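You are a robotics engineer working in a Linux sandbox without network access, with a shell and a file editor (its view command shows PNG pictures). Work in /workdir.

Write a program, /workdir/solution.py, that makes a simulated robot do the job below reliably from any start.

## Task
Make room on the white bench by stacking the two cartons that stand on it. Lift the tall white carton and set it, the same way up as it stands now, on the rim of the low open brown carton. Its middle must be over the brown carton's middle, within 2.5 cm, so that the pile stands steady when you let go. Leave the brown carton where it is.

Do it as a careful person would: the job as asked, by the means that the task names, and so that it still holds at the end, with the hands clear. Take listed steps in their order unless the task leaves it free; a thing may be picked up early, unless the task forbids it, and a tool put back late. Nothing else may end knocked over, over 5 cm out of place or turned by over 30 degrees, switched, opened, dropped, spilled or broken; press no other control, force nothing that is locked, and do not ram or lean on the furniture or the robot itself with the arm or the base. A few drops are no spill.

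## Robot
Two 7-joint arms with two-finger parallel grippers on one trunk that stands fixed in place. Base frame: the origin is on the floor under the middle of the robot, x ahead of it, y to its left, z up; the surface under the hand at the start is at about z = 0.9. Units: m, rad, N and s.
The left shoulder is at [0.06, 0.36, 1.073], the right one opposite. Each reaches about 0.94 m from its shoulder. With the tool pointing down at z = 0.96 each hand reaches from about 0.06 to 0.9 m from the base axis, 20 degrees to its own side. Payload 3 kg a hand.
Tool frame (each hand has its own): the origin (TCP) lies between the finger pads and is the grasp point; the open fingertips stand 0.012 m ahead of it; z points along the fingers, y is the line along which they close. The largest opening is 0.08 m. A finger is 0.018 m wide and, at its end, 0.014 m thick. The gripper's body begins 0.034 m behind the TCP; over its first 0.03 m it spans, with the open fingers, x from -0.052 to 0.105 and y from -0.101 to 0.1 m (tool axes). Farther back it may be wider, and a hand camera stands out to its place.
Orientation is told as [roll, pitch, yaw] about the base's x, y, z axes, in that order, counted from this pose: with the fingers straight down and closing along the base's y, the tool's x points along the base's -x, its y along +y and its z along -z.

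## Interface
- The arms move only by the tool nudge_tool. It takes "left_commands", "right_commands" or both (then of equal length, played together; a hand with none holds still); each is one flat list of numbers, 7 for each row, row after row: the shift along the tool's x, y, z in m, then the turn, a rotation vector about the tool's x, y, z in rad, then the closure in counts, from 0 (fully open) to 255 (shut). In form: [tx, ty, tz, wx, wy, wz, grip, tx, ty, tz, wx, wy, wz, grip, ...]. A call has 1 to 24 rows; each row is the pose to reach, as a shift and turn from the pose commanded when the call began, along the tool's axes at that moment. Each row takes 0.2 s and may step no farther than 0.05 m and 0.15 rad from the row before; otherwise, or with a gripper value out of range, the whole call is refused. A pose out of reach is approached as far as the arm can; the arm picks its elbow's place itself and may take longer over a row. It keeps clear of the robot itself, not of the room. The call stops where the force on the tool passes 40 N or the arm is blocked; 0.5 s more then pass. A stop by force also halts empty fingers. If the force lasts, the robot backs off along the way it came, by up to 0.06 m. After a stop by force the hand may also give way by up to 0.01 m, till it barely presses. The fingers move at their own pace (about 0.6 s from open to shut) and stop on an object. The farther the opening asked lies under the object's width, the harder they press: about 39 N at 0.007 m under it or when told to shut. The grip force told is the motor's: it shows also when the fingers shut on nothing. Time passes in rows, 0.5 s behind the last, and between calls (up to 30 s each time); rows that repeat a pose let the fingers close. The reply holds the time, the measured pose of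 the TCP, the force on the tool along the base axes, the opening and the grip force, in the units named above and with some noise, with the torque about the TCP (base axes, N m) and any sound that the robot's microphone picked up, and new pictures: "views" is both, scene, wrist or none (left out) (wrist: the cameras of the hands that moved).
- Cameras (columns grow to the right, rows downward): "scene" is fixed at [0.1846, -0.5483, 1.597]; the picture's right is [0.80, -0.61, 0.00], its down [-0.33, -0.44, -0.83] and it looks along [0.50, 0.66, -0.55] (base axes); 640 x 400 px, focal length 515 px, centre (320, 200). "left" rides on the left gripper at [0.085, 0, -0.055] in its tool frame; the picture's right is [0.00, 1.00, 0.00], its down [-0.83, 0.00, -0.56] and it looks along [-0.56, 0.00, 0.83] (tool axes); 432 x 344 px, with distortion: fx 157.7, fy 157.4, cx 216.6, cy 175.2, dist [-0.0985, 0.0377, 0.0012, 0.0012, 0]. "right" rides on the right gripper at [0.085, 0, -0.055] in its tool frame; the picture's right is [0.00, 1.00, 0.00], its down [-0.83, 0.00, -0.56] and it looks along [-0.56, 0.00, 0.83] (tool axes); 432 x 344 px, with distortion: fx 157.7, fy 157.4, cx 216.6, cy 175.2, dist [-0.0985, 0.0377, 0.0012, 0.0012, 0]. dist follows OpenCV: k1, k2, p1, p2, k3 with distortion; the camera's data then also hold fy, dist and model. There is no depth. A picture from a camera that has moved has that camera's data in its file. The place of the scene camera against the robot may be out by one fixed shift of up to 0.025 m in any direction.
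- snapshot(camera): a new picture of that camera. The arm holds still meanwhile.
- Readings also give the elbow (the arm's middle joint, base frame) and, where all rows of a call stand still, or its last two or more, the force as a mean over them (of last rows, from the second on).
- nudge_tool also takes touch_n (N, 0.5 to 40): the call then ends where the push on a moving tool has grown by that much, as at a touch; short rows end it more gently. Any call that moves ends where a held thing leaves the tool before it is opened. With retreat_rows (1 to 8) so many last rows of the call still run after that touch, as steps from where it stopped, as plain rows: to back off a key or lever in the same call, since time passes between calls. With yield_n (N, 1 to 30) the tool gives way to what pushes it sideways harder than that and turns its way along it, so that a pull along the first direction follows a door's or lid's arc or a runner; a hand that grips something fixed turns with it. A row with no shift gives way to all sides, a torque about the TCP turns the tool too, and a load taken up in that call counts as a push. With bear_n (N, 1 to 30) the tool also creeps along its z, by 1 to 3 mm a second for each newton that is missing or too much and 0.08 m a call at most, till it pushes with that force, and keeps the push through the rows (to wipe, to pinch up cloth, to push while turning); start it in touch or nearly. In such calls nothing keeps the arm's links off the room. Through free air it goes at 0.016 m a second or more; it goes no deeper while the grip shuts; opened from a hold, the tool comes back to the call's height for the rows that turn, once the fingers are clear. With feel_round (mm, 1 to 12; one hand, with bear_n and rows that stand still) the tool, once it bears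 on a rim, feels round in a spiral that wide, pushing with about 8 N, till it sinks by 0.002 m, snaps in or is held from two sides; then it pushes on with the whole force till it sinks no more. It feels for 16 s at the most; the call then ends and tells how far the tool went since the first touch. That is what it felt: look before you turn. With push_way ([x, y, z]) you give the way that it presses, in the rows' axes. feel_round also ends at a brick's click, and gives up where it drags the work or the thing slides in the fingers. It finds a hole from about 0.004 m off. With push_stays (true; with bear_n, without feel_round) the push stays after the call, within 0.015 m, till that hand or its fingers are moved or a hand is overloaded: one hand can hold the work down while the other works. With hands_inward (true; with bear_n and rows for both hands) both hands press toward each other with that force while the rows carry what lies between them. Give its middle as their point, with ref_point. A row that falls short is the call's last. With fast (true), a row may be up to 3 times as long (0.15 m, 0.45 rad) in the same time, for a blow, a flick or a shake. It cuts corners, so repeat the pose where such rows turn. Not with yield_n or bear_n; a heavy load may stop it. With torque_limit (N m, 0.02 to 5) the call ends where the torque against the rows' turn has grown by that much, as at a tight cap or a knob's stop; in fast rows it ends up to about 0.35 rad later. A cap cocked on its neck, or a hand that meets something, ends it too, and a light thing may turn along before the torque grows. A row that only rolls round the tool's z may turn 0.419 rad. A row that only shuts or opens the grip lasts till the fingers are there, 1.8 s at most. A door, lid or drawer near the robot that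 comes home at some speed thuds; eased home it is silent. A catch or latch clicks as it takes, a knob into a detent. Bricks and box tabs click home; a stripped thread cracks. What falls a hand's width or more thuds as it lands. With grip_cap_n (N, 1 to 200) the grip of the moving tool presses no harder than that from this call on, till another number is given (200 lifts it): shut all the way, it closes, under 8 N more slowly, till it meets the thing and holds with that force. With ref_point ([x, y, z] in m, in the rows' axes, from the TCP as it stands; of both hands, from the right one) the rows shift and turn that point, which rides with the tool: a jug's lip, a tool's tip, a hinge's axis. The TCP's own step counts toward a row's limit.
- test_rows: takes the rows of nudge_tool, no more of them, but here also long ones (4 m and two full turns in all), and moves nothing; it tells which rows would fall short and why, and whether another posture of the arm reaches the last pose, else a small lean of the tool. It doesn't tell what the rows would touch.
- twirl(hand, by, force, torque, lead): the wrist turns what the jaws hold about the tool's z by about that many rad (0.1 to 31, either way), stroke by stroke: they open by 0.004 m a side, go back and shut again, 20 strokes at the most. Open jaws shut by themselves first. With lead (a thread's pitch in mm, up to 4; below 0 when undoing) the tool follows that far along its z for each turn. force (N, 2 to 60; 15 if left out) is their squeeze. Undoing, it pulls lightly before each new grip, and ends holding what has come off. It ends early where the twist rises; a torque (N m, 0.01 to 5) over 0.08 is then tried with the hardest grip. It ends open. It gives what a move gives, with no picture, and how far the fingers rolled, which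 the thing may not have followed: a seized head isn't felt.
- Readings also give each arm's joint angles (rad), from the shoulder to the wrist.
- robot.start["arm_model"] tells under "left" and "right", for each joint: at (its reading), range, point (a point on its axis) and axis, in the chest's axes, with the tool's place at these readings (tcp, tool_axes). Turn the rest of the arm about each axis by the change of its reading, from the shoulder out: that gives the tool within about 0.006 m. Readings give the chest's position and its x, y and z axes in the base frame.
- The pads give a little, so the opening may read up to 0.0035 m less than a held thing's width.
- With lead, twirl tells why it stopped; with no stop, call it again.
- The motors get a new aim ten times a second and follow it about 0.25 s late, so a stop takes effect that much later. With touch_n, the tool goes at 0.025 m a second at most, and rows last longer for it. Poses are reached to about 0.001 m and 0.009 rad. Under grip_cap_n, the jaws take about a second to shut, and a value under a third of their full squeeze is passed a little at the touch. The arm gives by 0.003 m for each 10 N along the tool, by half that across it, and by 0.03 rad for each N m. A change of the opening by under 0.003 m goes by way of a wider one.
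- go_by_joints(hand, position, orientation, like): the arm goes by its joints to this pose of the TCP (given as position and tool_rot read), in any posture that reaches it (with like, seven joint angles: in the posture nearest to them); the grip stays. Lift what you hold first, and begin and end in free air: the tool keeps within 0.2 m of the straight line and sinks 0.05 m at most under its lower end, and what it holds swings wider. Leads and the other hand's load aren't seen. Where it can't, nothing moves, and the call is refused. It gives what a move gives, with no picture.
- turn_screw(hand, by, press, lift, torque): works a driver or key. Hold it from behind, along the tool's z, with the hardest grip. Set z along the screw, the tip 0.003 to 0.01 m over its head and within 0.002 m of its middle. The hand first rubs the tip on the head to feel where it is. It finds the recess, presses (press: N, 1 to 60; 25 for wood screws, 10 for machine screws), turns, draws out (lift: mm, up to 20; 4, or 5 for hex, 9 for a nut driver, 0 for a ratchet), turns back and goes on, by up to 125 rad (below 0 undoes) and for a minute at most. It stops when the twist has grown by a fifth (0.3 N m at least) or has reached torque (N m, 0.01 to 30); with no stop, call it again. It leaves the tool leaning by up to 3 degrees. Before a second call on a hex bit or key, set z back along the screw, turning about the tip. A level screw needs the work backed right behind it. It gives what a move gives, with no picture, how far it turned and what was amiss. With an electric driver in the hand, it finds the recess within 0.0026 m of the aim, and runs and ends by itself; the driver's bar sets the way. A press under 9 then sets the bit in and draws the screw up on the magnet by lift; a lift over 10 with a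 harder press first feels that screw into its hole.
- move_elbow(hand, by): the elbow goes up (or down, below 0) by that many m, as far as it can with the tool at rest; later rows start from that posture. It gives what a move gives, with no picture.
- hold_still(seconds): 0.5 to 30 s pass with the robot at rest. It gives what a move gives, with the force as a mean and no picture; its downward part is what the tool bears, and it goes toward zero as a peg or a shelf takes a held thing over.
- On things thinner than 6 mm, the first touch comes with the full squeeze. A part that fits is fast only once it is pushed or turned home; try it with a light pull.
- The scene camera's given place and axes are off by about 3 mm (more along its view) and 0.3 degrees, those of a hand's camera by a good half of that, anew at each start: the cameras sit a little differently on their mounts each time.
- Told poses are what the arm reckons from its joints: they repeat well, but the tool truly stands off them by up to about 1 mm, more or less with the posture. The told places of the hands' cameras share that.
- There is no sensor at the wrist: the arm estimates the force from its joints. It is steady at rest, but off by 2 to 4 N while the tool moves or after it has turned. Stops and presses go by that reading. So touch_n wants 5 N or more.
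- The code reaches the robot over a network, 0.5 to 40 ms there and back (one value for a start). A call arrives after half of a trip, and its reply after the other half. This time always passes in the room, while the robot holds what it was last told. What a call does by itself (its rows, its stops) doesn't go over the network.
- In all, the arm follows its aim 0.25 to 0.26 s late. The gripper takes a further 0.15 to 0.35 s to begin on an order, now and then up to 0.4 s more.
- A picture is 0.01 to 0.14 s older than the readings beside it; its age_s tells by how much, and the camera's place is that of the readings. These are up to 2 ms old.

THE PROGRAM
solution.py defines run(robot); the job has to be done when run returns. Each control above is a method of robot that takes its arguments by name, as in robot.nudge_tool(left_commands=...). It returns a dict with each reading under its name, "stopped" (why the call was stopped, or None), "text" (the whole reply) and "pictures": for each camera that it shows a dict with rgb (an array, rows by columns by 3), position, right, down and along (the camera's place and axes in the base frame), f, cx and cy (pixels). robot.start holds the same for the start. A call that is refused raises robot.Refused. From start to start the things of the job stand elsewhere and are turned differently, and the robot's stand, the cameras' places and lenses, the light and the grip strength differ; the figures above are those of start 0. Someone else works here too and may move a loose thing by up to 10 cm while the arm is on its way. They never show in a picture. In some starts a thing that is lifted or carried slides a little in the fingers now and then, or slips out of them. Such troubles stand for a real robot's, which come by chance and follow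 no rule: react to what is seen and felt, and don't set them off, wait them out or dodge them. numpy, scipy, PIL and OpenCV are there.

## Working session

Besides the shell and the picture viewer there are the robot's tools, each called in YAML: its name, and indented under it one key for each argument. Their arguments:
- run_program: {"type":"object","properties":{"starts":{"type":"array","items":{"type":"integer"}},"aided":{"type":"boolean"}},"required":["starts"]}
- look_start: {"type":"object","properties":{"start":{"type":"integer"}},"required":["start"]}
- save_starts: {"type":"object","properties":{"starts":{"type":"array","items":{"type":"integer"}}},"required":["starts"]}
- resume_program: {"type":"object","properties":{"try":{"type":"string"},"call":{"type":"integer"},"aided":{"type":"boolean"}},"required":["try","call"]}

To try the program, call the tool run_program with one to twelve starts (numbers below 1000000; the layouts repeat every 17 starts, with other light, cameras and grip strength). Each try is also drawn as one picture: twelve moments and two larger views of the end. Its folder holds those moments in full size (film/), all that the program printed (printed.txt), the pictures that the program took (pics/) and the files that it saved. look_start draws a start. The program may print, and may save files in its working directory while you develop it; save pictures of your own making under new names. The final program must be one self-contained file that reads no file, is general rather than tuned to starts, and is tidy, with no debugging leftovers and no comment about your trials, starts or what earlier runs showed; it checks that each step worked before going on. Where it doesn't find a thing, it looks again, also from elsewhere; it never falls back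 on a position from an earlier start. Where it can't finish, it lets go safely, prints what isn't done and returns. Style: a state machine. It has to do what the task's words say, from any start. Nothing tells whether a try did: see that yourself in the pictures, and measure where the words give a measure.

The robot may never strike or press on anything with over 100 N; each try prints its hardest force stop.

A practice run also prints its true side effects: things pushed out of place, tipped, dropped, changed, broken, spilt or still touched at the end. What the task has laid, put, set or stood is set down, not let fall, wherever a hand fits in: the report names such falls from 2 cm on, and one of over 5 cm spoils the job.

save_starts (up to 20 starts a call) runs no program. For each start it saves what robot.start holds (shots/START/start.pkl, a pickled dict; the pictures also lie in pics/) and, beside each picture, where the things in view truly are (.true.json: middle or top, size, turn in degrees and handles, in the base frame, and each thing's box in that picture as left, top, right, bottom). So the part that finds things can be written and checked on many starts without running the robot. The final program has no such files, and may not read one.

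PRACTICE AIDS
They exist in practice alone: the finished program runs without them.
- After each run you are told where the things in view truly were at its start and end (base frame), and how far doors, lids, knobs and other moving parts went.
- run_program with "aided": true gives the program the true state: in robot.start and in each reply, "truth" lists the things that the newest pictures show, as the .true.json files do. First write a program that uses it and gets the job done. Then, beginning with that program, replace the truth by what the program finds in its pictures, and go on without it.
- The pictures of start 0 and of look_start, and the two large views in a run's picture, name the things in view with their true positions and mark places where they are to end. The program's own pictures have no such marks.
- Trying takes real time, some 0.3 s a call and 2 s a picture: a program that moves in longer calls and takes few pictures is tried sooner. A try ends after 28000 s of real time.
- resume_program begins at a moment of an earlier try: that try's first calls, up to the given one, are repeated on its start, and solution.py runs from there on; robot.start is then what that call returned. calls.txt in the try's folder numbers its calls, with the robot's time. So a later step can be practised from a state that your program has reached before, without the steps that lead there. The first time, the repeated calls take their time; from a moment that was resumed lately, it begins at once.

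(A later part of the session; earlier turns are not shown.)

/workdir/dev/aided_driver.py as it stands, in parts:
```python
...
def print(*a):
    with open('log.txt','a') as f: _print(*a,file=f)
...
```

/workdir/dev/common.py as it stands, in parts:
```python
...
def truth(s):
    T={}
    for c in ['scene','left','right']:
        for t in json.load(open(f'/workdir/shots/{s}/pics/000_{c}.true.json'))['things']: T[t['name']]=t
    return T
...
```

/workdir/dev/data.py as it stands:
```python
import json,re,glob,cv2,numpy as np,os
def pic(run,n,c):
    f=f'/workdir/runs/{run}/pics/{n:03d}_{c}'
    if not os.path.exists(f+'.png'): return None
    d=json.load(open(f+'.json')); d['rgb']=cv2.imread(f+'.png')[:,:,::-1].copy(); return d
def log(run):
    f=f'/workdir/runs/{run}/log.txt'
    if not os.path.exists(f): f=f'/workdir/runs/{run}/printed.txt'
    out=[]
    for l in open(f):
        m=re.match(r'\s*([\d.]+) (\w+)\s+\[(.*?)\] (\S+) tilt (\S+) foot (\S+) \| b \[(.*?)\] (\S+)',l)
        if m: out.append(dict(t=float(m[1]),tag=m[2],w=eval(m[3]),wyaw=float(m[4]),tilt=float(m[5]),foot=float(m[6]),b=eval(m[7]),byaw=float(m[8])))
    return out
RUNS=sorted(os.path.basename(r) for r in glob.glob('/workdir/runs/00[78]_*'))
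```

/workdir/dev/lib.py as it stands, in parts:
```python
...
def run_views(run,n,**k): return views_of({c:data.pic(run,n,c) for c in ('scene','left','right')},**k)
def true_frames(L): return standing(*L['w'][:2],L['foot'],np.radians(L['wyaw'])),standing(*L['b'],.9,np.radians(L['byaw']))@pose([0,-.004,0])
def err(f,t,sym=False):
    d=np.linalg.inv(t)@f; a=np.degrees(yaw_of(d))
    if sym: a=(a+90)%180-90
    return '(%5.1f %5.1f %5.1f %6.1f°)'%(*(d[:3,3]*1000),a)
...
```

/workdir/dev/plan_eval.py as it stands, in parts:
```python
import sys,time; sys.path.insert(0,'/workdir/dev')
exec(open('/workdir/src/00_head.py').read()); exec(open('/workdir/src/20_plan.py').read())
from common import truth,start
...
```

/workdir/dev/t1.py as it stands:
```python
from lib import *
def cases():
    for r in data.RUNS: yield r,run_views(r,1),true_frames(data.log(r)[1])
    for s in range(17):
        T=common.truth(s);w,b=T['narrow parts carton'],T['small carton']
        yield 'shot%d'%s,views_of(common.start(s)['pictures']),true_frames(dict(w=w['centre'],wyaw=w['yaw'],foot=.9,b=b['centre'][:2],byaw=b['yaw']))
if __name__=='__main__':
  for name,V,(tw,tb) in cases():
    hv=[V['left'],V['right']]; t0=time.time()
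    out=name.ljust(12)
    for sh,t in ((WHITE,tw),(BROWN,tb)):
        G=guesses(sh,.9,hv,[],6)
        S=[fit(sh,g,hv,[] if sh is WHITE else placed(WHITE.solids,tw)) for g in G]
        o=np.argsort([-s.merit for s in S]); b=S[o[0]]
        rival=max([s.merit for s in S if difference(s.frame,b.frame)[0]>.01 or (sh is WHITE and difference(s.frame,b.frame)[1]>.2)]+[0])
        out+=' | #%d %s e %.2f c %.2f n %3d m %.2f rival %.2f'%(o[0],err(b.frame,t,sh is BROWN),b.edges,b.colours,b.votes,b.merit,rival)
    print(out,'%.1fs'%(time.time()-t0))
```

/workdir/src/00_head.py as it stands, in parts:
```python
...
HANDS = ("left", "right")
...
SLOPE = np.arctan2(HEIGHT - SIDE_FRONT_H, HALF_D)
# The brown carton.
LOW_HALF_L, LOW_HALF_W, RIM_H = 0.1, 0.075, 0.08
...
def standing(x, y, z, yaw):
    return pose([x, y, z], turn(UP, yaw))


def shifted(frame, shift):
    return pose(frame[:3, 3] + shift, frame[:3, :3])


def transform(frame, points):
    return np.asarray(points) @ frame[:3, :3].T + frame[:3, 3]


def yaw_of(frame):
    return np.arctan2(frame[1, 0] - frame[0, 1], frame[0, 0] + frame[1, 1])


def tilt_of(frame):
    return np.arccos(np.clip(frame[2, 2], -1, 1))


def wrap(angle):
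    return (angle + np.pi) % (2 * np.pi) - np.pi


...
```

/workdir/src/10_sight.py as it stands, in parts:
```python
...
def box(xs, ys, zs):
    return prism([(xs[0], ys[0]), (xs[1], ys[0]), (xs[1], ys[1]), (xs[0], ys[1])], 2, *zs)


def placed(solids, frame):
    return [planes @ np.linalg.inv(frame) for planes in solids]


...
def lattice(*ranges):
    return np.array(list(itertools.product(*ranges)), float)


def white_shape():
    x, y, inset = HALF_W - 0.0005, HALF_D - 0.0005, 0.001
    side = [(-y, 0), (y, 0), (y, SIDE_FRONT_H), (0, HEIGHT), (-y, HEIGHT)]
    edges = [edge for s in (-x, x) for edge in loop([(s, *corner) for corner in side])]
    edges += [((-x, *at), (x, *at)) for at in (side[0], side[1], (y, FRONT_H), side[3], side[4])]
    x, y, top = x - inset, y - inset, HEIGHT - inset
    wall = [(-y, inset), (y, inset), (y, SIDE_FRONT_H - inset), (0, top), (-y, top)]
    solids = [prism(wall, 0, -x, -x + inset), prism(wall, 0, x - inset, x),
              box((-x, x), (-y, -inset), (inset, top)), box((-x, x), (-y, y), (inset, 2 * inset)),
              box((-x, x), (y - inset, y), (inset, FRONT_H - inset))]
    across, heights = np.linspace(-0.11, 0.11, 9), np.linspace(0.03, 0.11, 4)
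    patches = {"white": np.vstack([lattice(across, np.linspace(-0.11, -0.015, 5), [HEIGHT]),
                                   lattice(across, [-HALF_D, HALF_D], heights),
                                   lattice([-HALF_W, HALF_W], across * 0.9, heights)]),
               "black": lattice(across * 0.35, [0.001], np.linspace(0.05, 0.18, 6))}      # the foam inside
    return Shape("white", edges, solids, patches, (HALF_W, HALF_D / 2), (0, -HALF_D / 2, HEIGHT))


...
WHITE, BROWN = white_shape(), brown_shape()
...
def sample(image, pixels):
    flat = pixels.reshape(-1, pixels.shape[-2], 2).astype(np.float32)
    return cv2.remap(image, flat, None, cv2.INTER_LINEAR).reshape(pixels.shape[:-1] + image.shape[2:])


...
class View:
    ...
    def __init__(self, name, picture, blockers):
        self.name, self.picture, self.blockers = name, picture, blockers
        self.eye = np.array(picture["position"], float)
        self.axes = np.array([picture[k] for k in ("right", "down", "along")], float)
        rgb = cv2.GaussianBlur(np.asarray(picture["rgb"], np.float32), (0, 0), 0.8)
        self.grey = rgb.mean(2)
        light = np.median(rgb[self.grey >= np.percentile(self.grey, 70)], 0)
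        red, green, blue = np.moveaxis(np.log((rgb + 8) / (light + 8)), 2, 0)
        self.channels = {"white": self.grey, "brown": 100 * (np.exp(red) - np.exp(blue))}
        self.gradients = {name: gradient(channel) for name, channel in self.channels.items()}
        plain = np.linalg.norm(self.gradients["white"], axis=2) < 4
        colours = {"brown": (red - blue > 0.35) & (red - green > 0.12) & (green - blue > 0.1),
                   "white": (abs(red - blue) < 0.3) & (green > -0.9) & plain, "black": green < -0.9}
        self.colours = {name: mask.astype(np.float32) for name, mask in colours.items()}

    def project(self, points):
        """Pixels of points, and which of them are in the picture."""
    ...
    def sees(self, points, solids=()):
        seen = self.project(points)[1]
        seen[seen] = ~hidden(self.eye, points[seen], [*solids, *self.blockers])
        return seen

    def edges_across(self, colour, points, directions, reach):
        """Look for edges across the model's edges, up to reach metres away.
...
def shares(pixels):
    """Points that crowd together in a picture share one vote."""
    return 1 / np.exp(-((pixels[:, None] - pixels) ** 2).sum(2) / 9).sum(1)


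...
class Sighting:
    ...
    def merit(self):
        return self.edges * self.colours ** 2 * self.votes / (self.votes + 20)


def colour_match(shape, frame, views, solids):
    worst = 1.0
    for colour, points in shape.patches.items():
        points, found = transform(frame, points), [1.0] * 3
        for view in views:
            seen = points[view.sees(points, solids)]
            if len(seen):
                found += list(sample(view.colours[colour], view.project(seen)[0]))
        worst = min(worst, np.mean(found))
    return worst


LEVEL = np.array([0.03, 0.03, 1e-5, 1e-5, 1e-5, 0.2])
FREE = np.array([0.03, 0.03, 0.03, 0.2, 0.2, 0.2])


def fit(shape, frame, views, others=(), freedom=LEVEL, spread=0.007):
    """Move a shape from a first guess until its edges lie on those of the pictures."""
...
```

```bash
cd /workdir; cat > dev/t5.py <<'E'
from lib import *
from t1 import cases
for name,V,(tw,tb) in cases():
    hv=[V['left'],V['right']]; f=fit(WHITE,tw,hv).frame; sol=placed(WHITE.solids,f)+placed(BROWN.solids,tb); out=name.ljust(12)
    for v in hv:
        rgb=cv2.GaussianBlur(np.asarray(v.picture['rgb'],np.float32),(0,0),.8); light=np.median(rgb[v.grey>=np.percentile(v.grey,70)],0)
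        r,g,b=np.moveaxis(np.log((rgb+8)/(light+8)),2,0); gm=np.linalg.norm(v.gradients['white'],axis=2)
        P=transform(f,WHITE.patches['white']); P=P[v.sees(P,sol)]
        if len(P):
            u=v.project(P)[0]; out+=' | n%3d g %5.2f rb %.2f grad %4.1f %4.1f'%(len(P),np.percentile(sample(g,u),5),np.percentile(abs(sample(r-b,u)),95),*np.percentile(sample(gm,u),[50,85]))
        P=transform(f,WHITE.patches['black']); P=P[v.sees(P,sol)]
        out+=' foam %2d %5.2f'%(len(P),np.percentile(sample(g,v.project(P)[0]),80) if len(P) else 0)
    print(out)
E
python3 dev/t5.py
```

```text
007_start0   | n115 g -0.45 rb 0.04 grad  1.0  6.1 foam  0  0.00 | n 72 g -0.15 rb 0.02 grad  0.8  3.2 foam 54 -2.04
007_start2   | n117 g -0.48 rb 0.05 grad  1.3  4.9 foam 54 -2.05 | n117 g -0.31 rb 0.03 grad  1.0  5.5 foam  0  0.00
007_start4   | n114 g -0.70 rb 0.05 grad  0.7  2.6 foam 54 -2.17 | n117 g -0.28 rb 0.01 grad  1.3 17.0 foam  0  0.00
007_start5   | n 81 g -0.29 rb 0.08 grad  0.3  4.5 foam  0  0.00 | n 81 g -0.10 rb 0.09 grad  0.9  5.4 foam 54 -1.84
008_start10  | n 80 g -0.42 rb 0.03 grad  0.8  1.4 foam  0  0.00 | n 81 g -0.27 rb 0.03 grad  0.6 13.9 foam 54 -0.64
008_start14  | n 52 g -0.37 rb 0.05 grad  0.5  3.0 foam 38 -0.72 | n 81 g -0.19 rb 0.04 grad  0.6  4.4 foam  0  0.00
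008_start15  | n 66 g -0.34 rb 0.17 grad  1.2  6.4 foam 54 -2.09 | n116 g -0.33 rb 0.05 grad  1.7  4.9 foam 54 -1.54
008_start28  | n117 g -0.52 rb 0.06 grad  1.1  2.8 foam  0  0.00 | n117 g -0.30 rb 0.02 grad  1.6  7.6 foam 54 -0.48
008_start29  | n117 g -0.46 rb 0.03 grad  1.0  4.1 foam  0  0.00 | n 81 g -0.54 rb 0.02 grad  0.6 21.2 foam 54 -0.69
008_start3   | n113 g -0.39 rb 0.06 grad  0.8  4.4 foam 54 -2.32 | n 81 g -0.25 rb 0.06 grad  1.0  3.5 foam 43 -0.40
008_start33  | n115 g -0.55 rb 0.07 grad  0.9  4.8 foam 54 -2.16 | n117 g -0.28 rb 0.02 grad  4.1  9.2 foam 54 -0.92
008_start6   | n 81 g -0.51 rb 0.06 grad  0.6  2.2 foam 38 -0.53 | n 81 g -0.22 rb 0.03 grad  0.9  3.0 foam  0  0.00
008_start7   | n 99 g -0.35 rb 0.09 grad  1.6 20.5 foam 54 -2.22 | n 81 g -0.26 rb 0.06 grad  0.6  3.6 foam 54 -0.44
008_start9   | n117 g -0.38 rb 0.04 grad  0.4  3.6 foam  0  0.00 | n 81 g -0.27 rb 0.07 grad  0.5  2.8 foam 54 -0.56
shot0        | n100 g -0.38 rb 0.03 grad  0.5  3.5 foam  0  0.00 | n 99 g -0.34 rb 0.02 grad  1.0 21.7 foam 54 -0.71
shot1        | n 35 g -0.53 rb 0.10 grad  0.8  2.4 foam  0  0.00 | n 39 g -0.07 rb 0.01 grad  0.3  0.6 foam  0  0.00
shot2        | n 70 g -0.47 rb 0.05 grad  1.2  3.6 foam 54 -2.20 | n 81 g -0.36 rb 0.02 grad  0.5  4.0 foam  0  0.00
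shot3        | n 75 g -0.40 rb 0.06 grad  0.8  3.5 foam 45 -2.33 | n 81 g -0.32 rb 0.04 grad  1.0  1.9 foam 42 -0.66
shot4        | n 86 g -0.73 rb 0.05 grad  0.8  3.2 foam 54 -2.24 | n117 g -0.35 rb 0.01 grad  1.0 14.8 foam  0  0.00
shot5        | n 82 g -0.38 rb 0.03 grad  0.8  2.9 foam  0  0.00 | n 79 g -0.07 rb 0.09 grad  0.7  6.3 foam 54 -1.69
shot6        | n 61 g -0.48 rb 0.05 grad  1.3  4.0 foam 13 -0.34 | n 81 g -0.25 rb 0.02 grad  1.0  4.2 foam  0  0.00
shot7        | n 85 g -0.43 rb 0.04 grad  1.1  5.4 foam 54 -2.22 | n 81 g -0.28 rb 0.07 grad  0.7  3.7 foam 54 -0.47
shot8        | n 95 g -0.88 rb 0.08 grad  1.4  4.7 foam 54 -2.32 | n 79 g -0.13 rb 0.02 grad  0.7  5.2 foam  0  0.00
shot9        | n107 g -0.38 rb 0.04 grad  0.5  4.0 foam  0  0.00 | n 54 g -0.29 rb 0.03 grad  0.5 12.4 foam 54 -0.69
shot10       | n 39 g -0.41 rb 0.03 grad  0.8  2.6 foam  0  0.00 | n 29 g -0.16 rb 0.02 grad  9.5 17.7 foam 25 -0.76
shot11       | n117 g -0.41 rb 0.08 grad  1.1  3.6 foam  0  0.00 | n 71 g -0.18 rb 0.06 grad  1.8 10.3 foam 54 -1.50
shot12       | n 44 g -0.39 rb 0.04 grad  0.9  3.8 foam  0  0.00 | n 45 g -0.02 rb 0.02 grad  0.4  0.7 foam 54 -0.45
shot13       | n112 g -0.45 rb 0.05 grad  1.2  6.1 foam  0  0.00 | n 74 g -0.23 rb 0.02 grad  0.9  3.7 foam 54 -0.52
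shot14       | n 44 g -0.37 rb 0.05 grad  0.4  2.8 foam 42 -0.57 | n 42 g -0.06 rb 0.02 grad  0.5  0.7 foam  0  0.00
shot15       | n 94 g -0.42 rb 0.16 grad  1.4  4.3 foam 54 -2.09 | n108 g -0.32 rb 0.05 grad  2.4  7.2 foam 40 -1.06
shot16       | n 89 g -0.55 rb 0.05 grad  1.0  3.7 foam 52 -2.14 | n 45 g -0.12 rb 0.01 grad  0.4  1.0 foam  0  0.00
```

```bash
cd /workdir; python3 - <<'E'
s=open('src/10_sight.py').read()
s=s.replace('''              box((-x, x), (-y, -inset), (inset, top)), box((-x, x), (-y, y), (inset, 2 * inset)),
''','''              box((-x, x), (-y, FOAM_Y - inset), (inset, top)), box((-x, x), (-y, -inset), (top - inset, top)),
              box((-x, x), (-y, y), (inset, 2 * inset)),
''').replace('''lattice(across * 0.35, [0.001], np.linspace(0.05, 0.18, 6))}      # the foam inside''','''lattice(across * 0.35, [FOAM_Y], np.linspace(0.04, 0.18, 6))}''')
s=s.replace('axis=2) < 4','axis=2) < 8').replace('(green > -0.9) & plain','(green > -1.0) & plain').replace('green < -0.9','green < -1.0')
s=s.replace('self.edges * self.colours ** 2 * self.votes / (self.votes + 20)','(self.edges - 0.25) * np.sqrt(self.votes) * self.colours ** 2')
s=s.replace('[1.0] * 3','[1.0] * 6')
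open('src/10_sight.py','w').write(s)
s=open('src/00_head.py').read()
s=s.replace('# The brown carton.','FOAM_Y = -0.025                 # the face of the black block under its roof\n# The brown carton.')
open('src/00_head.py','w').write(s)
E
python3 dev/t1.py
```

```text
007_start0   | #0 (  2.8  -0.6  -0.0   -0.2°) e 0.55 c 0.93 n 187 m 3.56 rival 1.15 | #0 ( -1.4   1.4   0.0   -0.7°) e 0.52 c 0.77 n 109 m 1.69 rival 0.14 2.2s
007_start2   | #1 ( -1.7  -0.7  -0.0   -1.7°) e 0.50 c 0.94 n 207 m 3.20 rival 0.67 | #0 (  1.5   0.0  -0.0    0.6°) e 0.49 c 0.91 n  97 m 2.02 rival 0.01 2.2s
007_start4   | #1 ( -1.7  -1.7  -0.0   -0.6°) e 0.69 c 0.89 n 215 m 5.04 rival 1.53 | #0 (  0.7  -0.8   0.0   -0.7°) e 0.50 c 0.98 n 106 m 2.45 rival 0.01 1.7s
007_start5   | #0 (  1.0   0.7  -0.0   -0.1°) e 0.45 c 0.85 n 205 m 2.11 rival 0.77 | #0 (  1.9   0.5  -0.0    0.2°) e 0.51 c 0.96 n  96 m 2.38 rival 0.00 1.9s
008_start10  | #1 (  1.7  -1.2  -0.0    0.4°) e 0.71 c 0.82 n 199 m 4.33 rival 0.69 | #0 (  0.7   4.4   0.0   -1.5°) e 0.49 c 0.89 n  77 m 1.69 rival 0.13 1.9s
008_start14  | #1 (  2.9  -1.9  -0.0    0.6°) e 0.62 c 0.56 n 196 m 1.64 rival 0.75 | #0 (  1.0   3.6  -0.0   -0.5°) e 0.48 c 0.97 n 103 m 2.17 rival 0.00 2.0s
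008_start15  | #0 ( -1.7   1.1   0.0   -0.7°) e 0.56 c 0.92 n 161 m 3.39 rival 1.05 | #0 (  0.3   0.1  -0.0   -0.1°) e 0.56 c 1.00 n  97 m 3.02 rival 0.00 1.8s
008_start28  | #0 (  1.1   2.7  -0.0    0.1°) e 0.70 c 0.82 n 225 m 4.57 rival 1.66 | #0 ( -3.3   4.6   0.0   -0.8°) e 0.53 c 0.99 n  96 m 2.63 rival 0.01 1.9s
008_start29  | #0 (  0.5   1.6  -0.0   -0.5°) e 0.70 c 0.82 n 205 m 4.35 rival 1.31 | #0 ( -2.2   4.7   0.0   -0.8°) e 0.50 c 0.96 n 102 m 2.40 rival 0.07 2.0s
008_start3   | #0 (  0.7   0.5  -0.0   -0.4°) e 0.47 c 0.94 n 165 m 2.51 rival 0.31 | #0 (  2.0   1.0  -0.0    0.1°) e 0.53 c 1.00 n 110 m 2.97 rival 0.11 2.1s
008_start33  | #0 ( -0.6   4.3  -0.0   -0.2°) e 0.61 c 0.87 n 228 m 4.03 rival 0.59 | #0 (  3.0  -0.8  -0.0   -0.2°) e 0.52 c 0.93 n 103 m 2.36 rival 0.24 2.0s
008_start6   | #1 (  0.8  -2.6  -0.0   -0.6°) e 0.55 c 0.86 n 190 m 3.06 rival 0.89 | #0 ( -2.4   2.3   0.0   -1.8°) e 0.38 c 0.93 n  97 m 1.14 rival 0.00 2.0s
008_start7   | #0 ( -0.8  -0.8  -0.0    1.0°) e 0.54 c 0.79 n 186 m 2.46 rival 0.90 | #0 ( -1.5  -0.0   0.0    0.3°) e 0.54 c 0.94 n 101 m 2.59 rival 0.18 1.9s
008_start9   | #0 (  0.9   1.1  -0.0    0.3°) e 0.72 c 0.40 n 199 m 1.06 rival 0.14 | #0 (  3.7  -1.3   0.0   -0.3°) e 0.48 c 0.91 n  77 m 1.67 rival 0.02 1.8s
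shot0        | #0 (  2.3  -0.6  -0.0    0.1°) e 0.55 c 0.82 n 199 m 2.83 rival 0.66 | #0 ( -2.1   1.3   0.0   -0.4°) e 0.50 c 0.98 n 124 m 2.69 rival 0.38 1.6s
shot1        | #0 ( -0.8   0.6  -0.0    0.1°) e 0.70 c 1.00 n  80 m 4.01 rival 0.78 | #0 (  1.0   0.8  -0.0    0.1°) e 0.56 c 0.97 n 100 m 2.95 rival 0.44 1.5s
shot2        | #1 ( -2.2  -2.2  -0.0   -0.6°) e 0.67 c 1.00 n 200 m 5.87 rival 1.56 | #0 (  0.5   0.4   0.0    0.2°) e 0.56 c 0.96 n 125 m 3.24 rival 0.09 1.6s
shot3        | #0 ( -1.3   0.4  -0.0    0.7°) e 0.55 c 0.93 n 159 m 3.31 rival 1.28 | #0 (  2.8   0.4   0.0   -0.1°) e 0.56 c 1.00 n 152 m 3.87 rival 0.11 1.6s
shot4        | #1 ( -0.9  -2.3  -0.0   -0.3°) e 0.72 c 0.89 n 217 m 5.53 rival 1.79 | #0 (  0.7  -0.8   0.0   -0.5°) e 0.56 c 0.99 n 131 m 3.41 rival 0.24 2.6s
shot5        | #0 ( -2.5   0.6  -0.0    0.3°) e 0.60 c 0.85 n 196 m 3.59 rival 0.97 | #0 (  0.7  -0.1   0.0   -1.1°) e 0.63 c 0.96 n  78 m 3.09 rival 0.07 1.9s
shot6        | #1 ( -0.8  -2.6   0.0   -0.4°) e 0.62 c 0.75 n 194 m 2.89 rival 1.42 | #0 ( -4.6   1.3   0.0   -0.5°) e 0.53 c 0.89 n 123 m 2.44 rival 0.21 2.0s
shot7        | #0 (  0.1  -0.7  -0.0    0.3°) e 0.66 c 0.89 n 218 m 4.86 rival 1.98 | #0 ( -3.0   2.1   0.0   -0.3°) e 0.47 c 0.97 n 129 m 2.40 rival 0.08 1.8s
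shot8        | #0 ( -0.3  -1.0  -0.0   -0.2°) e 0.75 c 0.95 n 228 m 6.77 rival 0.74 | #0 (  0.0   0.3   0.0   -0.2°) e 0.57 c 0.97 n 108 m 3.10 rival 0.10 1.8s
shot9        | #0 ( -0.0   1.3  -0.0    0.3°) e 0.74 c 0.82 n 195 m 4.61 rival 1.03 | #0 (  2.7   1.0   0.0    0.2°) e 0.56 c 0.94 n  87 m 2.53 rival 0.29 1.9s
shot10       | #1 (  1.1  -0.1  -0.0    0.1°) e 0.76 c 0.81 n  96 m 3.30 rival 2.75 | #0 (  2.1   1.3   0.0    0.1°) e 0.52 c 0.97 n 130 m 2.85 rival 0.11 1.8s
shot11       | #0 (  3.8   0.2   0.0    0.4°) e 0.65 c 0.89 n 225 m 4.76 rival 0.56 | #1 (  1.3   7.0   0.0    0.4°) e 0.51 c 0.96 n  62 m 1.89 rival 0.04 2.1s
shot12       | #0 (  1.1  -0.0  -0.0   -0.1°) e 0.56 c 1.00 n 142 m 3.66 rival 0.20 | #0 (  2.1   3.2   0.0   -0.6°) e 0.58 c 0.99 n 128 m 3.62 rival 0.44 2.2s
shot13       | #1 (  3.7  -0.4   0.0    0.1°) e 0.76 c 0.92 n 221 m 6.47 rival 1.87 | #0 (  0.3   4.4   0.0   -1.5°) e 0.46 c 0.94 n 105 m 1.85 rival 0.14 2.8s
shot14       | #0 (  4.2 -124.6  -0.0 -179.4°) e 0.45 c 0.98 n 137 m 2.27 rival 2.00 | #0 (  0.0   3.3  -0.0    0.2°) e 0.61 c 0.96 n 121 m 3.70 rival 0.00 2.4s
shot15       | #0 ( -1.0   0.6  -0.0   -1.3°) e 0.58 c 0.92 n 200 m 3.92 rival 0.81 | #0 (  1.1   1.9  -0.0   -0.1°) e 0.57 c 0.97 n 135 m 3.50 rival 0.08 1.7s
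shot16       | #0 ( -0.1   1.4  -0.0   -0.1°) e 0.59 c 0.98 n 166 m 4.21 rival 1.21 | #0 (  0.3   1.7   0.0   -0.2°) e 0.51 c 0.91 n  75 m 1.89 rival 0.00 1.7s
```

```bash
cd /workdir; cat > dev/t2.py <<'E'
from lib import *
ims=[]
for r,c in (('008_start9','right'),('008_start14','left'),('008_start7','right'),('008_start28','right')):
    V=run_views(r,1);tw,tb=true_frames(data.log(r)[1]); v=V[c];k=4
    im=cv2.resize(np.ascontiguousarray(v.picture['rgb'][:,:,::-1]),None,fx=k,fy=k,interpolation=cv2.INTER_CUBIC)
    P=transform(tw,WHITE.patches['black']); P=P[v.sees(P,placed(WHITE.solids,tw))]
    for u in v.project(P)[0]: cv2.circle(im,tuple(int(round(x)) for x in (u+.5)*k-.5),1,(0,0,255),-1)
    ims.append(cv2.getRectSubPix(im,(420,420),tuple(v.project(tw[:3,3]+[0,0,.14])[0]*k)))
cv2.imwrite('pics/m1.png',np.hstack(ims))
for s in range(17):
    T=common.truth(s);w,f=T['narrow parts carton'],T.get('foam block')
    if f: print(s,(np.linalg.inv(standing(*w['centre'],np.radians(w['yaw'])))@np.r_[f['centre'],1]).round(3),end='; ')
E
python3 dev/t2.py
```

```text
0 [ 0.001 -0.069 -0.003  1.   ]; 1 [-0.    -0.069 -0.003  1.   ]; 2 [-0.    -0.069 -0.003  1.   ]; 3 [-0.    -0.069 -0.003  1.   ]; 4 [-0.    -0.069 -0.003  1.   ]; 5 [ 0.    -0.069 -0.003  1.   ]; 6 [ 0.    -0.069 -0.003  1.   ]; 7 [ 0.    -0.069 -0.003  1.   ]; 8 [ 0.    -0.069 -0.003  1.   ]; 9 [ 0.001 -0.069 -0.003  1.   ]; 10 [ 0.001 -0.069 -0.003  1.   ]; 11 [ 0.    -0.069 -0.003  1.   ]; 12 [-0.001 -0.069 -0.003  1.   ]; 13 [ 0.    -0.068 -0.003  1.   ]; 14 [ 0.001 -0.069 -0.003  1.   ]; 15 [-0.    -0.068 -0.003  1.   ]; 16 [-0.    -0.069 -0.003  1.   ]; 
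```

View /workdir/pics/m1.png

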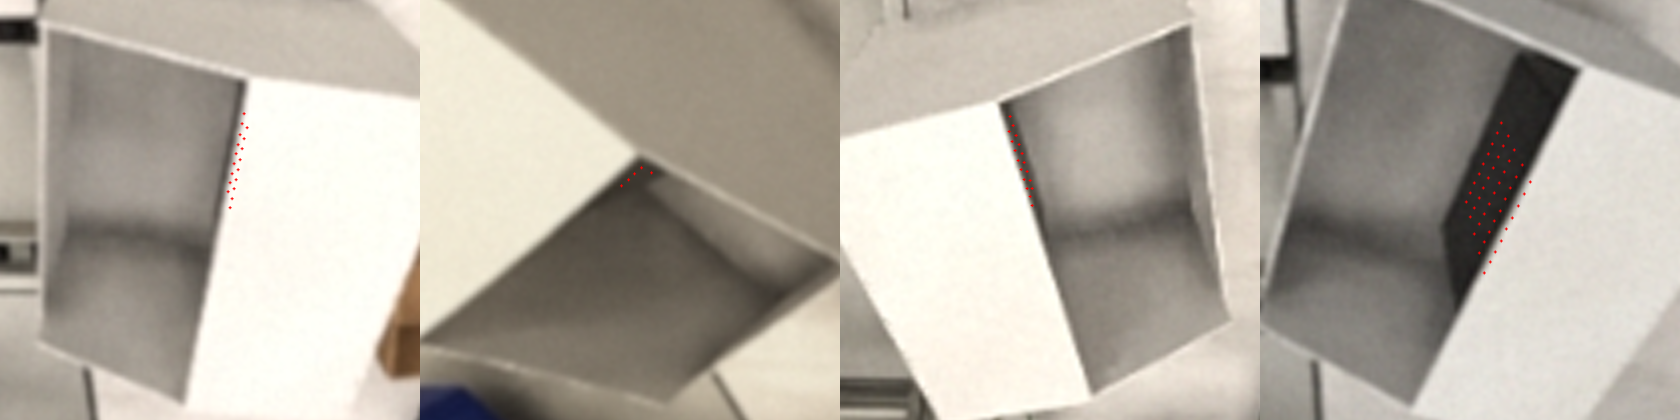

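```bash
cd /workdir; python3 - <<'E'
s=open('src/10_sight.py').read()
a=s.index('def colour_match'); b=s.index('LEVEL =')
s=s[:a]+'''def colour_match(shape, frame, views, solids):
    """The share of its patches in view that have their colour, for the worst of its colours."""
    worst = 1.0
    for colour, points in shape.patches.items():
        points, found, votes = transform(frame, points), 5.0, 5.0
        for view in views:
            pixels = view.project(points[view.sees(points, solids)])[0]
            if len(pixels):
                share = shares(pixels)
                found += share @ sample(cv2.dilate(view.colours[colour], np.ones((5, 5))), pixels)
                votes += share.sum()
        worst = min(worst, found / votes)
    return worst


'''+s[b:]
s+='''

SHIFTS = lattice(*[np.arange(-0.03, 0.031, 0.002)] * 3)
SHIFTS = SHIFTS[np.linalg.norm(SHIFTS, axis=1) < 0.031]


def shift_evidence(view, things):
    """How well a picture's edges agree with things of known pose, for each shift of its camera."""
    solids = [solid for shape, frame in things for solid in placed(shape.solids, frame)]
    evidence = np.zeros(len(SHIFTS))
    for shape, frame in things:
        points, directions = transform(frame, shape.points), shape.directions @ frame[:3, :3].T
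        seen = view.sees(points, solids)
        if seen.sum() > 3:
            offsets, clearness, growth = view.edges_across(shape.colour, points[seen], directions[seen], 0.035)
            clearness = ndimage.gaussian_filter1d(ndimage.maximum_filter1d(clearness, 5), 2)
            for row, rate, share in zip(clearness, growth, shares(view.project(points[seen])[0])):
                evidence += share * np.interp(-SHIFTS @ rate, offsets, row)
    return evidence
'''
open('src/10_sight.py','w').write(s)
E
cat >> dev/lib.py <<'E'
def seq(r):
    ns=sorted(int(f[-13:-10]) for f in _g.glob(f'/workdir/runs/{r}/pics/*_scene.png'))
    L=[l for l in data.log(r) if l['tag'] in('above','hover','ready','carry','out')]
    return list(zip(ns[-len(L):],L))
E
cat > dev/t6.py <<'E'
from lib import *
for r in data.RUNS:
    V=run_views(r,1);tw,tb=true_frames(data.log(r)[1]); hv=[V['left'],V['right']]
    w=fit(WHITE,tw,hv); b=fit(BROWN,tb,hv,placed(WHITE.solids,w.frame))
    ev=shift_evidence(V['scene'],[(WHITE,w.frame),(BROWN,b.frame)]); sh=SHIFTS[ev.argmax()]
    far=np.linalg.norm(np.cross(SHIFTS-sh,V['scene'].axes[2]),axis=1)>.012
    print(r,'shift',(sh*1000).round(),'ev %.0f rival %.0f'%(ev.max(),ev[far].max()),'true-based',(SHIFTS[shift_evidence(V['scene'],[(WHITE,tw),(BROWN,tb)]).argmax()]*1000).round())
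    for n,L in seq(r):
        if r not in sys.argv[1:] and L['tag']=='carry': continue
        V=run_views(r,n,widths={h:(.003 if L['tag']=='carry' else .08) for h in HANDS}); V['scene'].eye+=sh
        tw,tb=true_frames(L); tw[2,3]=L['w'][2]-.109
        w=fit(WHITE,shifted(tw,[.003,-.003,0]),V.values(),placed(BROWN.solids,tb),FREE if L['tag']=='carry' else LEVEL)
        b=fit(BROWN,shifted(tb,[.003,-.003,0]),V.values(),placed(WHITE.solids,w.frame))
        c=transform(w.frame,[0,0,.109])-L['w']
        print('   %-6s W %s %5.1f° tilt %.1f/%d e%.2f c%.2f n%3d m%.1f d%s | B %s e%.2f c%.2f n%3d m%.1f d%s'%(L['tag'],(c*1000).round().astype(int),np.degrees(wrap(yaw_of(w.frame)-yaw_of(tw))),np.degrees(tilt_of(w.frame)),L['tilt'],w.edges,w.colours,w.votes,w.merit,(w.doubt[:2]*1000).round(1),err(b.frame,tb),b.edges,b.colours,b.votes,b.merit,(b.doubt[:2]*1000).round(1)))
E
python3 dev/t6.py 007_start5 008_start10
```

```text
007_start0 shift [ -2.  -4. -16.] ev 92 rival 56 true-based [  0.  -6. -16.]
   above  W [0 2 0]  -0.1° tilt 0.0/0 e0.65 c0.96 n220 m5.4 d[0.3 0.3] | B ( -0.5   3.8   0.0   -0.7°) e0.59 c0.99 n 82 m3.0 d[0.6 0.6]
   hover  W [0 2 0]   0.0° tilt 0.0/0 e0.73 c0.94 n152 m5.3 d[0.4 0.4] | B (  1.1   2.9   0.0   -1.1°) e0.53 c1.00 n 64 m2.3 d[0.6 0.7]
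   ready  W [-1  2  0]  -0.1° tilt 0.0/0 e0.74 c0.96 n 81 m4.1 d[0.5 0.6] | B ( -0.2   2.8  -0.0   -0.7°) e0.64 c1.00 n 49 m2.7 d[0.9 0.8]
   out    W [1 3 0]   0.3° tilt 0.0/0 e0.65 c1.00 n143 m4.8 d[0.4 0.4] | B ( -7.7   3.0   0.0    0.4°) e0.65 c1.00 n 11 m1.4 d[4.7 1.9]
007_start2 shift [  8.   8. -10.] ev 103 rival 79 true-based [  4.   4. -16.]
   above  W [ 2 -1  0]  -0.4° tilt 0.0/0 e0.63 c1.00 n305 m6.6 d[0.3 0.3] | B (  0.3   1.8   0.0    2.0°) e0.50 c1.00 n148 m3.0 d[0.4 0.4]
   hover  W [ 2 -3  0]  -0.3° tilt 0.0/0 e0.68 c0.99 n214 m6.2 d[0.4 0.3] | B (  1.0   2.7   0.0    0.4°) e0.53 c1.00 n129 m3.2 d[0.4 0.4]
   ready  W [ 2 -3  0]  -0.1° tilt 0.0/0 e0.64 c0.99 n174 m5.2 d[0.4 0.3] | B (  0.5   1.9   0.0    0.0°) e0.52 c1.00 n111 m2.8 d[0.4 0.5]
   out    W [ 2 -1  0]   0.7° tilt 0.0/0 e0.69 c0.98 n214 m6.2 d[0.3 0.3] | B ( -2.8   4.0  -0.0    1.5°) e0.55 c0.88 n 21 m1.1 d[1.9 1.1]
007_start4 shift [ -2.  -6. -12.] ev 127 rival 84 true-based [  0.  -4. -12.]
   above  W [-1  0  0]  -0.5° tilt 0.0/0 e0.76 c1.00 n320 m9.2 d[0.3 0.3] | B (  0.9   0.7   0.0   -0.7°) e0.54 c0.98 n150 m3.4 d[0.4 0.4]
   hover  W [-2 -1  0]  -0.6° tilt 0.0/0 e0.72 c1.00 n225 m7.0 d[0.3 0.3] | B ( -0.4   0.8   0.0    0.4°) e0.61 c1.00 n126 m4.1 d[0.5 0.4]
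   ready  W [-1  0  0]  -0.7° tilt 0.0/0 e0.67 c1.00 n140 m5.0 d[0.4 0.4] | B ( -0.6   0.6   0.0    0.6°) e0.65 c1.00 n 99 m4.0 d[0.5 0.4]
   out    W [-2  0  0]   0.1° tilt 0.0/0 e0.72 c0.97 n207 m6.5 d[0.3 0.3] | B ( -2.3   3.7  -0.0   -1.0°) e0.75 c1.00 n 18 m2.2 d[3.5 0.8]
007_start5 shift [  0.   4. -14.] ev 109 rival 60 true-based [  2.   2. -12.]
   above  W [-2  0  0]   0.3° tilt 0.0/0 e0.80 c0.87 n224 m6.1 d[0.3 0.3] | B (  3.7  -1.2   0.0   -1.3°) e0.51 c1.00 n109 m2.7 d[0.7 0.7]
   hover  W [-2  2  0]   0.3° tilt 0.0/0 e0.79 c0.96 n185 m6.8 d[0.4 0.4] | B (  3.0  -1.0   0.0   -1.2°) e0.49 c0.99 n112 m2.5 d[0.6 0.8]
   ready  W [-2  2  0]   0.4° tilt 0.0/0 e0.70 c0.99 n100 m4.5 d[0.4 0.5] | B (  3.1  -0.8   0.0   -0.7°) e0.45 c0.94 n110 m1.8 d[0.6 0.9]
   carry  W [-1  1  1]   0.2° tilt 0.2/0 e0.68 c0.90 n119 m3.8 d[0.6 0.7] | B (  3.1  -1.3   0.0   -1.2°) e0.45 c0.95 n109 m1.9 d[0.7 0.9]
   carry  W [-2  1  2]   0.2° tilt 0.5/0 e0.71 c0.96 n120 m4.7 d[0.5 0.7] | B (  1.6  -0.5  -0.0    0.1°) e0.46 c0.93 n 98 m1.8 d[0.7 0.9]
   carry  W [-2 -2  1]  -0.4° tilt 5.5/5 e0.81 c0.96 n118 m5.7 d[0.5 0.5] | B (  2.2  -0.7  -0.0   -0.4°) e0.48 c0.94 n 88 m1.9 d[0.8 0.8]
   carry  W [-1 -1  1]  -0.4° tilt 5.5/5 e0.75 c0.95 n122 m5.0 d[0.5 0.5] | B (  4.3  -1.6  -0.0   -0.6°) e0.45 c0.90 n 66 m1.3 d[0.8 1. ]
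   carry  W [ 0 -1  4]  -0.1° tilt 5.3/5 e0.70 c0.98 n120 m4.7 d[0.4 0.6] | B (  4.1  -1.5   0.0    0.1°) e0.43 c0.73 n 55 m0.7 d[0.7 1.3]
   carry  W [-2 -3  4]   0.6° tilt 5.1/5 e0.69 c0.99 n148 m5.2 d[0.4 0.6] | B (  3.6  -1.9   0.0    0.0°) e0.43 c0.55 n 44 m0.4 d[1.  1.5]
   carry  W [-1 -2  4]   0.3° tilt 4.7/5 e0.67 c1.00 n148 m5.1 d[0.4 0.6] | B (  2.9  -3.0   0.0    0.6°) e0.29 c0.55 n 27 m0.1 d[5.2 6.6]
   carry  W [-2 -2  4]   0.4° tilt 4.4/5 e0.72 c1.00 n141 m5.6 d[0.4 0.5] | B (  2.6  -2.3  -0.0   -0.5°) e0.28 c0.82 n 28 m0.1 d[2.  1.5]
   carry  W [-1 -1  1]  -0.1° tilt 3.7/3 e0.77 c1.00 n131 m6.0 d[0.5 0.6] | B (  1.9  -3.4   0.0    1.2°) e0.18 c1.00 n 16 m-0.3 d[3.  2.3]
   out    W [-2  1  0]   0.8° tilt 0.0/0 e0.79 c1.00 n209 m7.8 d[0.4 0.4] | B (  3.1  -2.2   0.0    0.2°) e0.35 c0.80 n 16 m0.3 d[2.4 1.8]
008_start10 shift [  0.  -2. -14.] ev 97 rival 66 true-based [  0.   0. -18.]
   above  W [-2  2  0]  -0.3° tilt 0.0/0 e0.66 c0.98 n264 m6.4 d[0.3 0.3] | B (  8.3   0.8   0.0    0.6°) e0.55 c1.00 n 92 m2.9 d[0.5 0.7]
   hover  W [0 3 0]  -0.0° tilt 0.0/0 e0.65 c0.98 n181 m5.3 d[0.4 0.3] | B (  8.5  -0.0   0.0    0.4°) e0.55 c1.00 n 87 m2.8 d[0.5 0.7]
   ready  W [0 1 0]   0.1° tilt 0.0/0 e0.66 c0.99 n151 m4.9 d[0.4 0.3] | B (  8.4  -0.8   0.0    0.0°) e0.56 c1.00 n 87 m2.9 d[0.5 0.7]
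   carry  W [ 0  1 -1]  -0.3° tilt 0.4/0 e0.80 c1.00 n146 m6.7 d[0.4 0.3] | B (  8.5   0.1   0.0    0.5°) e0.55 c1.00 n 87 m2.8 d[0.5 0.7]
   carry  W [ 0  1 -1]  -0.4° tilt 0.2/0 e0.77 c1.00 n150 m6.4 d[0.4 0.3] | B (  8.5   0.5   0.0    0.7°) e0.55 c1.00 n 87 m2.8 d[0.5 0.7]
   carry  W [ 0  1 -1]  -0.4° tilt 0.2/0 e0.71 c1.00 n163 m5.8 d[0.3 0.4] | B (  8.4   0.8   0.0    0.8°) e0.54 c1.00 n 87 m2.7 d[0.5 0.7]
   carry  W [ 0  2 -1]  -0.1° tilt 0.4/1 e0.77 c1.00 n162 m6.7 d[0.4 0.3] | B (  8.4   0.8   0.0    0.9°) e0.53 c1.00 n 87 m2.7 d[0.5 0.7]
   carry  W [0 2 0]  -0.5° tilt 0.4/0 e0.76 c1.00 n161 m6.5 d[0.4 0.3] | B (  8.2  -0.5   0.0   -0.4°) e0.73 c0.99 n 51 m3.4 d[0.6 0.7]
   carry  W [0 2 0]  -1.0° tilt 1.0/0 e0.79 c1.00 n169 m7.1 d[0.4 0.3] | B (  7.9  -0.6   0.0   -0.8°) e0.65 c1.00 n 41 m2.6 d[0.7 1.2]
   carry  W [0 3 0]  -0.6° tilt 2.0/1 e0.78 c1.00 n172 m6.9 d[0.4 0.3] | B (  6.5   3.5   0.0    2.4°) e0.67 c0.95 n 16 m1.5 d[1.  3.1]
   carry  W [ 1  3 -1]   0.0° tilt 2.2/2 e0.79 c1.00 n173 m7.1 d[0.4 0.3] | B (  7.3   0.5   0.0    0.4°) e0.66 c0.99 n 24 m2.0 d[1.1 1. ]
   carry  W [1 3 0]  -0.2° tilt 2.2/2 e0.82 c1.00 n173 m7.4 d[0.4 0.3] | B (  4.5  -0.6   0.0   -1.0°) e0.46 c0.98 n 65 m1.7 d[0.8 0.6]
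   carry  W [1 3 0]  -0.5° tilt 2.5/2 e0.84 c1.00 n170 m7.7 d[0.4 0.3] | B (  5.4  -0.9   0.0    0.5°) e0.45 c1.00 n 38 m1.2 d[0.9 0.9]
   out    W [1 4 0]  -0.3° tilt 0.0/0 e0.77 c0.96 n188 m6.6 d[0.3 0.3] | B (  2.3  -1.0   0.0    0.1°) e0.43 c1.00 n 43 m1.2 d[0.9 0.8]
008_start14 shift [  2.   4. -10.] ev 126 rival 86 true-based [  2.   8. -10.]
   above  W [ 1 -1  0]   0.4° tilt 0.0/0 e0.64 c0.95 n304 m6.2 d[0.3 0.3] | B (  2.5   5.2  -0.0    0.3°) e0.59 c0.99 n152 m4.2 d[0.4 0.4]
   hover  W [-1  0  0]  -0.3° tilt 0.0/0 e0.62 c0.93 n254 m5.0 d[0.3 0.3] | B (  2.5   4.8   0.0    0.1°) e0.61 c1.00 n137 m4.2 d[0.4 0.4]
   ready  W [-2  0  0]  -0.9° tilt 0.0/0 e0.53 c0.89 n166 m2.9 d[0.4 0.4] | B (  2.2   5.0   0.0    0.4°) e0.64 c1.00 n102 m3.9 d[0.5 0.4]
   out    W [0 1 0]  -0.5° tilt 0.0/0 e0.60 c0.94 n251 m4.9 d[0.3 0.3] | B (  0.2   3.7   0.0   -1.4°) e0.33 c1.00 n 10 m0.3 d[2.1 9.5]
008_start15 shift [ -6.   0. -14.] ev 117 rival 81 true-based [ -4.  -2. -16.]
   above  W [ 0 -1  0]   0.3° tilt 0.0/0 e0.69 c0.99 n266 m7.0 d[0.3 0.3] | B ( -4.7   2.3   0.0   -0.3°) e0.59 c1.00 n119 m3.8 d[0.4 0.4]
   hover  W [ 1 -1  0]   0.3° tilt 0.0/0 e0.66 c0.98 n197 m5.7 d[0.3 0.3] | B ( -5.0   2.6   0.0   -0.1°) e0.65 c1.00 n104 m4.1 d[0.4 0.5]
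   ready  W [ 0 -1  0]   0.4° tilt 0.0/0 e0.66 c1.00 n 93 m3.9 d[0.5 0.5] | B ( -5.0   2.7   0.0   -0.1°) e0.73 c0.99 n 84 m4.3 d[0.4 0.5]
   out    W [-1  0  0]   0.1° tilt 0.0/0 e0.71 c0.99 n195 m6.3 d[0.3 0.3] | B ( -2.4  -3.5   0.0   -0.0°) e0.00 c1.00 n  0 m-0.0 d[30. 30.]
008_start28 shift [-6.  0. -8.] ev 107 rival 58 true-based [-4.  2. -8.]
   above  W [-1  0  0]   0.1° tilt 0.0/0 e0.74 c1.00 n310 m8.6 d[0.3 0.2] | B ( -0.9   0.4   0.0   -0.1°) e0.74 c1.00 n 13 m1.8 d[1.8 3.3]
   hover  W [-1  1  0]   0.1° tilt 0.0/0 e0.76 c0.94 n173 m5.9 d[0.4 0.3] | B ( -4.9   4.0   0.0   -0.3°) e0.95 c1.00 n  7 m1.8 d[6.2 1.7]
   ready  W [-1  0  0]   0.1° tilt 0.0/0 e0.68 c0.91 n 72 m3.1 d[0.5 0.4] | B ( -4.5   4.4   0.0    0.3°) e0.81 c1.00 n  8 m1.7 d[5.2 1.6]
   out    W [-1  0  0]  -0.0° tilt 0.0/0 e0.67 c0.96 n196 m5.4 d[0.4 0.3] | B ( -0.7   1.2   0.0    2.0°) e0.46 c0.99 n 48 m1.4 d[0.9 0.9]
008_start29 shift [ -4. -10. -10.] ev 100 rival 54 true-based [ -2.  -8. -12.]
   above  W [-1  0  0]  -0.6° tilt 0.0/0 e0.72 c0.99 n247 m7.2 d[0.3 0.3] | B ( -0.6  -0.6   0.0   -1.8°) e0.60 c1.00 n 50 m2.5 d[0.6 0.8]
   hover  W [0 1 0]  -0.6° tilt 0.0/0 e0.72 c1.00 n150 m5.8 d[0.4 0.4] | B ( -4.0  -3.0   0.0    0.2°) e0.72 c0.99 n 13 m1.7 d[13.6 26.8]
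   ready  W [ 0 -1  0]  -1.1° tilt 0.0/0 e0.63 c1.00 n 69 m3.1 d[0.7 0.7] | B ( -3.9  -4.2   0.0    2.1°) e0.35 c0.86 n  7 m0.2 d[14.5 26.3]
   out    W [0 1 0]  -0.7° tilt 0.0/0 e0.62 c1.00 n214 m5.5 d[0.3 0.4] | B (  4.8  -0.1   0.0    0.7°) e0.63 c1.00 n 32 m2.1 d[1.  1.1]
008_start3 shift [4. 6. 4.] ev 118 rival 74 true-based [4. 2. 2.]
   above  W [ 0 -1  0]  -0.0° tilt 0.0/0 e0.65 c0.99 n283 m6.6 d[0.3 0.3] | B (  2.0   0.2   0.0   -0.3°) e0.59 c1.00 n173 m4.5 d[0.4 0.5]
   hover  W [ 0 -1  0]   0.4° tilt 0.0/0 e0.64 c0.98 n220 m5.6 d[0.4 0.3] | B (  1.5   0.8   0.0    0.3°) e0.60 c1.00 n142 m4.1 d[0.4 0.5]
   ready  W [ 0 -1  0]   0.4° tilt 0.0/0 e0.64 c0.98 n197 m5.3 d[0.4 0.3] | B (  0.5   1.8   0.0    0.6°) e0.57 c1.00 n119 m3.5 d[0.5 0.6]
   out    W [-1  0  0]   0.3° tilt 0.0/0 e0.71 c0.98 n224 m6.7 d[0.3 0.3] | B (  4.2   1.3   0.0    0.2°) e0.51 c1.00 n 42 m1.7 d[1.1 0.8]
008_start33 shift [-8. 20. 14.] ev 13 rival 12 true-based [-6. 22. 20.]
   above  W [-6  1  0]  -0.2° tilt 0.0/0 e0.65 c0.99 n221 m5.8 d[0.4 0.4] | B ( -1.0   3.2  -0.0   -1.1°) e0.42 c1.00 n123 m1.9 d[0.6 0.5]
   hover  W [-12   5   0]  -0.5° tilt 0.0/0 e0.59 c0.99 n146 m4.0 d[1.2 0.6] | B ( -1.3   4.0  -0.0   -0.8°) e0.42 c1.00 n127 m1.9 d[0.6 0.5]
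   ready  W [ 15 -10   0]  -0.6° tilt 0.0/0 e0.69 c0.93 n 78 m3.4 d[1.6 0.8] | B ( -1.6   2.0  -0.0   -1.2°) e0.45 c1.00 n123 m2.2 d[0.6 0.4]
   out    W [-14   5   0]  -0.1° tilt 0.0/0 e0.66 c0.99 n121 m4.5 d[1.3 0.6] | B ( -2.1   3.7   0.0    0.0°) e0.00 c1.00 n  0 m-0.0 d[30. 30.]
008_start6 shift [  4.   2. -10.] ev 120 rival 90 true-based [  6.   4. -10.]
   above  W [-1 -1  0]   0.2° tilt 0.0/0 e0.64 c0.91 n342 m6.0 d[0.3 0.3] | B (  2.2   1.9  -0.0   -1.8°) e0.44 c0.99 n144 m2.3 d[0.5 0.5]
   hover  W [1 0 0]   0.2° tilt 0.0/0 e0.58 c0.89 n213 m3.8 d[0.4 0.4] | B (  2.9   4.0   0.0    0.6°) e0.51 c0.96 n111 m2.5 d[0.5 0.5]
   ready  W [ 0 -1  0]   1.4° tilt 0.0/0 e0.54 c0.82 n156 m2.5 d[0.4 0.4] | B (  2.8   4.4   0.0    0.2°) e0.60 c1.00 n 90 m3.3 d[0.5 0.5]
   out    W [0 0 0]   0.5° tilt 0.0/0 e0.79 c0.97 n203 m7.3 d[0.3 0.3] | B (  5.5   1.5  -0.0    0.6°) e0.69 c1.00 n 13 m1.6 d[3.2 1.3]
008_start7 shift [  4.   4. -16.] ev 132 rival 79 true-based [  4.   8. -12.]
   above  W [0 0 0]   0.2° tilt 0.0/0 e0.66 c1.00 n322 m7.3 d[0.3 0.3] | B ( -2.7  -0.3   0.0   -0.1°) e0.55 c1.00 n174 m3.9 d[0.4 0.4]
   hover  W [-1 -1  0]   0.2° tilt 0.0/0 e0.70 c1.00 n251 m7.1 d[0.3 0.3] | B ( -1.2  -0.6   0.0   -0.1°) e0.54 c1.00 n135 m3.3 d[0.4 0.5]
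   ready  W [-1 -1  0]   0.7° tilt 0.0/0 e0.67 c1.00 n205 m6.0 d[0.3 0.3] | B (  2.3  -1.0   0.0    0.2°) e0.56 c1.00 n104 m3.2 d[0.5 0.6]
   out    W [-1 -1  0]   0.3° tilt 0.0/0 e0.75 c0.99 n209 m7.1 d[0.3 0.3] | B ( -2.6   0.2   0.0    0.1°) e0.76 c1.00 n 18 m2.2 d[1.9 1.4]
008_start9 shift [ -4.  -4. -18.] ev 125 rival 77 true-based [ -2.  -4. -16.]
   above  W [-1  0  0]   0.0° tilt 0.0/0 e0.71 c0.99 n321 m8.1 d[0.3 0.2] | B ( -2.4  -0.7   0.0   -0.6°) e0.52 c1.00 n 69 m2.2 d[0.7 0.7]
   hover  W [ 0 -1  0]   0.2° tilt 0.0/0 e0.68 c0.99 n230 m6.4 d[0.3 0.3] | B ( -2.1  -0.3   0.0   -0.5°) e0.53 c1.00 n 69 m2.3 d[0.7 0.7]
   ready  W [ 0 -1  0]   0.4° tilt 0.0/0 e0.71 c0.99 n183 m6.2 d[0.4 0.3] | B ( -2.4  -0.8   0.0   -0.6°) e0.52 c1.00 n 69 m2.2 d[0.7 0.7]
   out    W [-1 -1  0]  -0.5° tilt 0.0/0 e0.62 c1.00 n208 m5.3 d[0.4 0.3] | B (  5.2  -1.5   0.0   -0.5°) e0.48 c0.96 n 33 m1.3 d[1.7 0.8]
```

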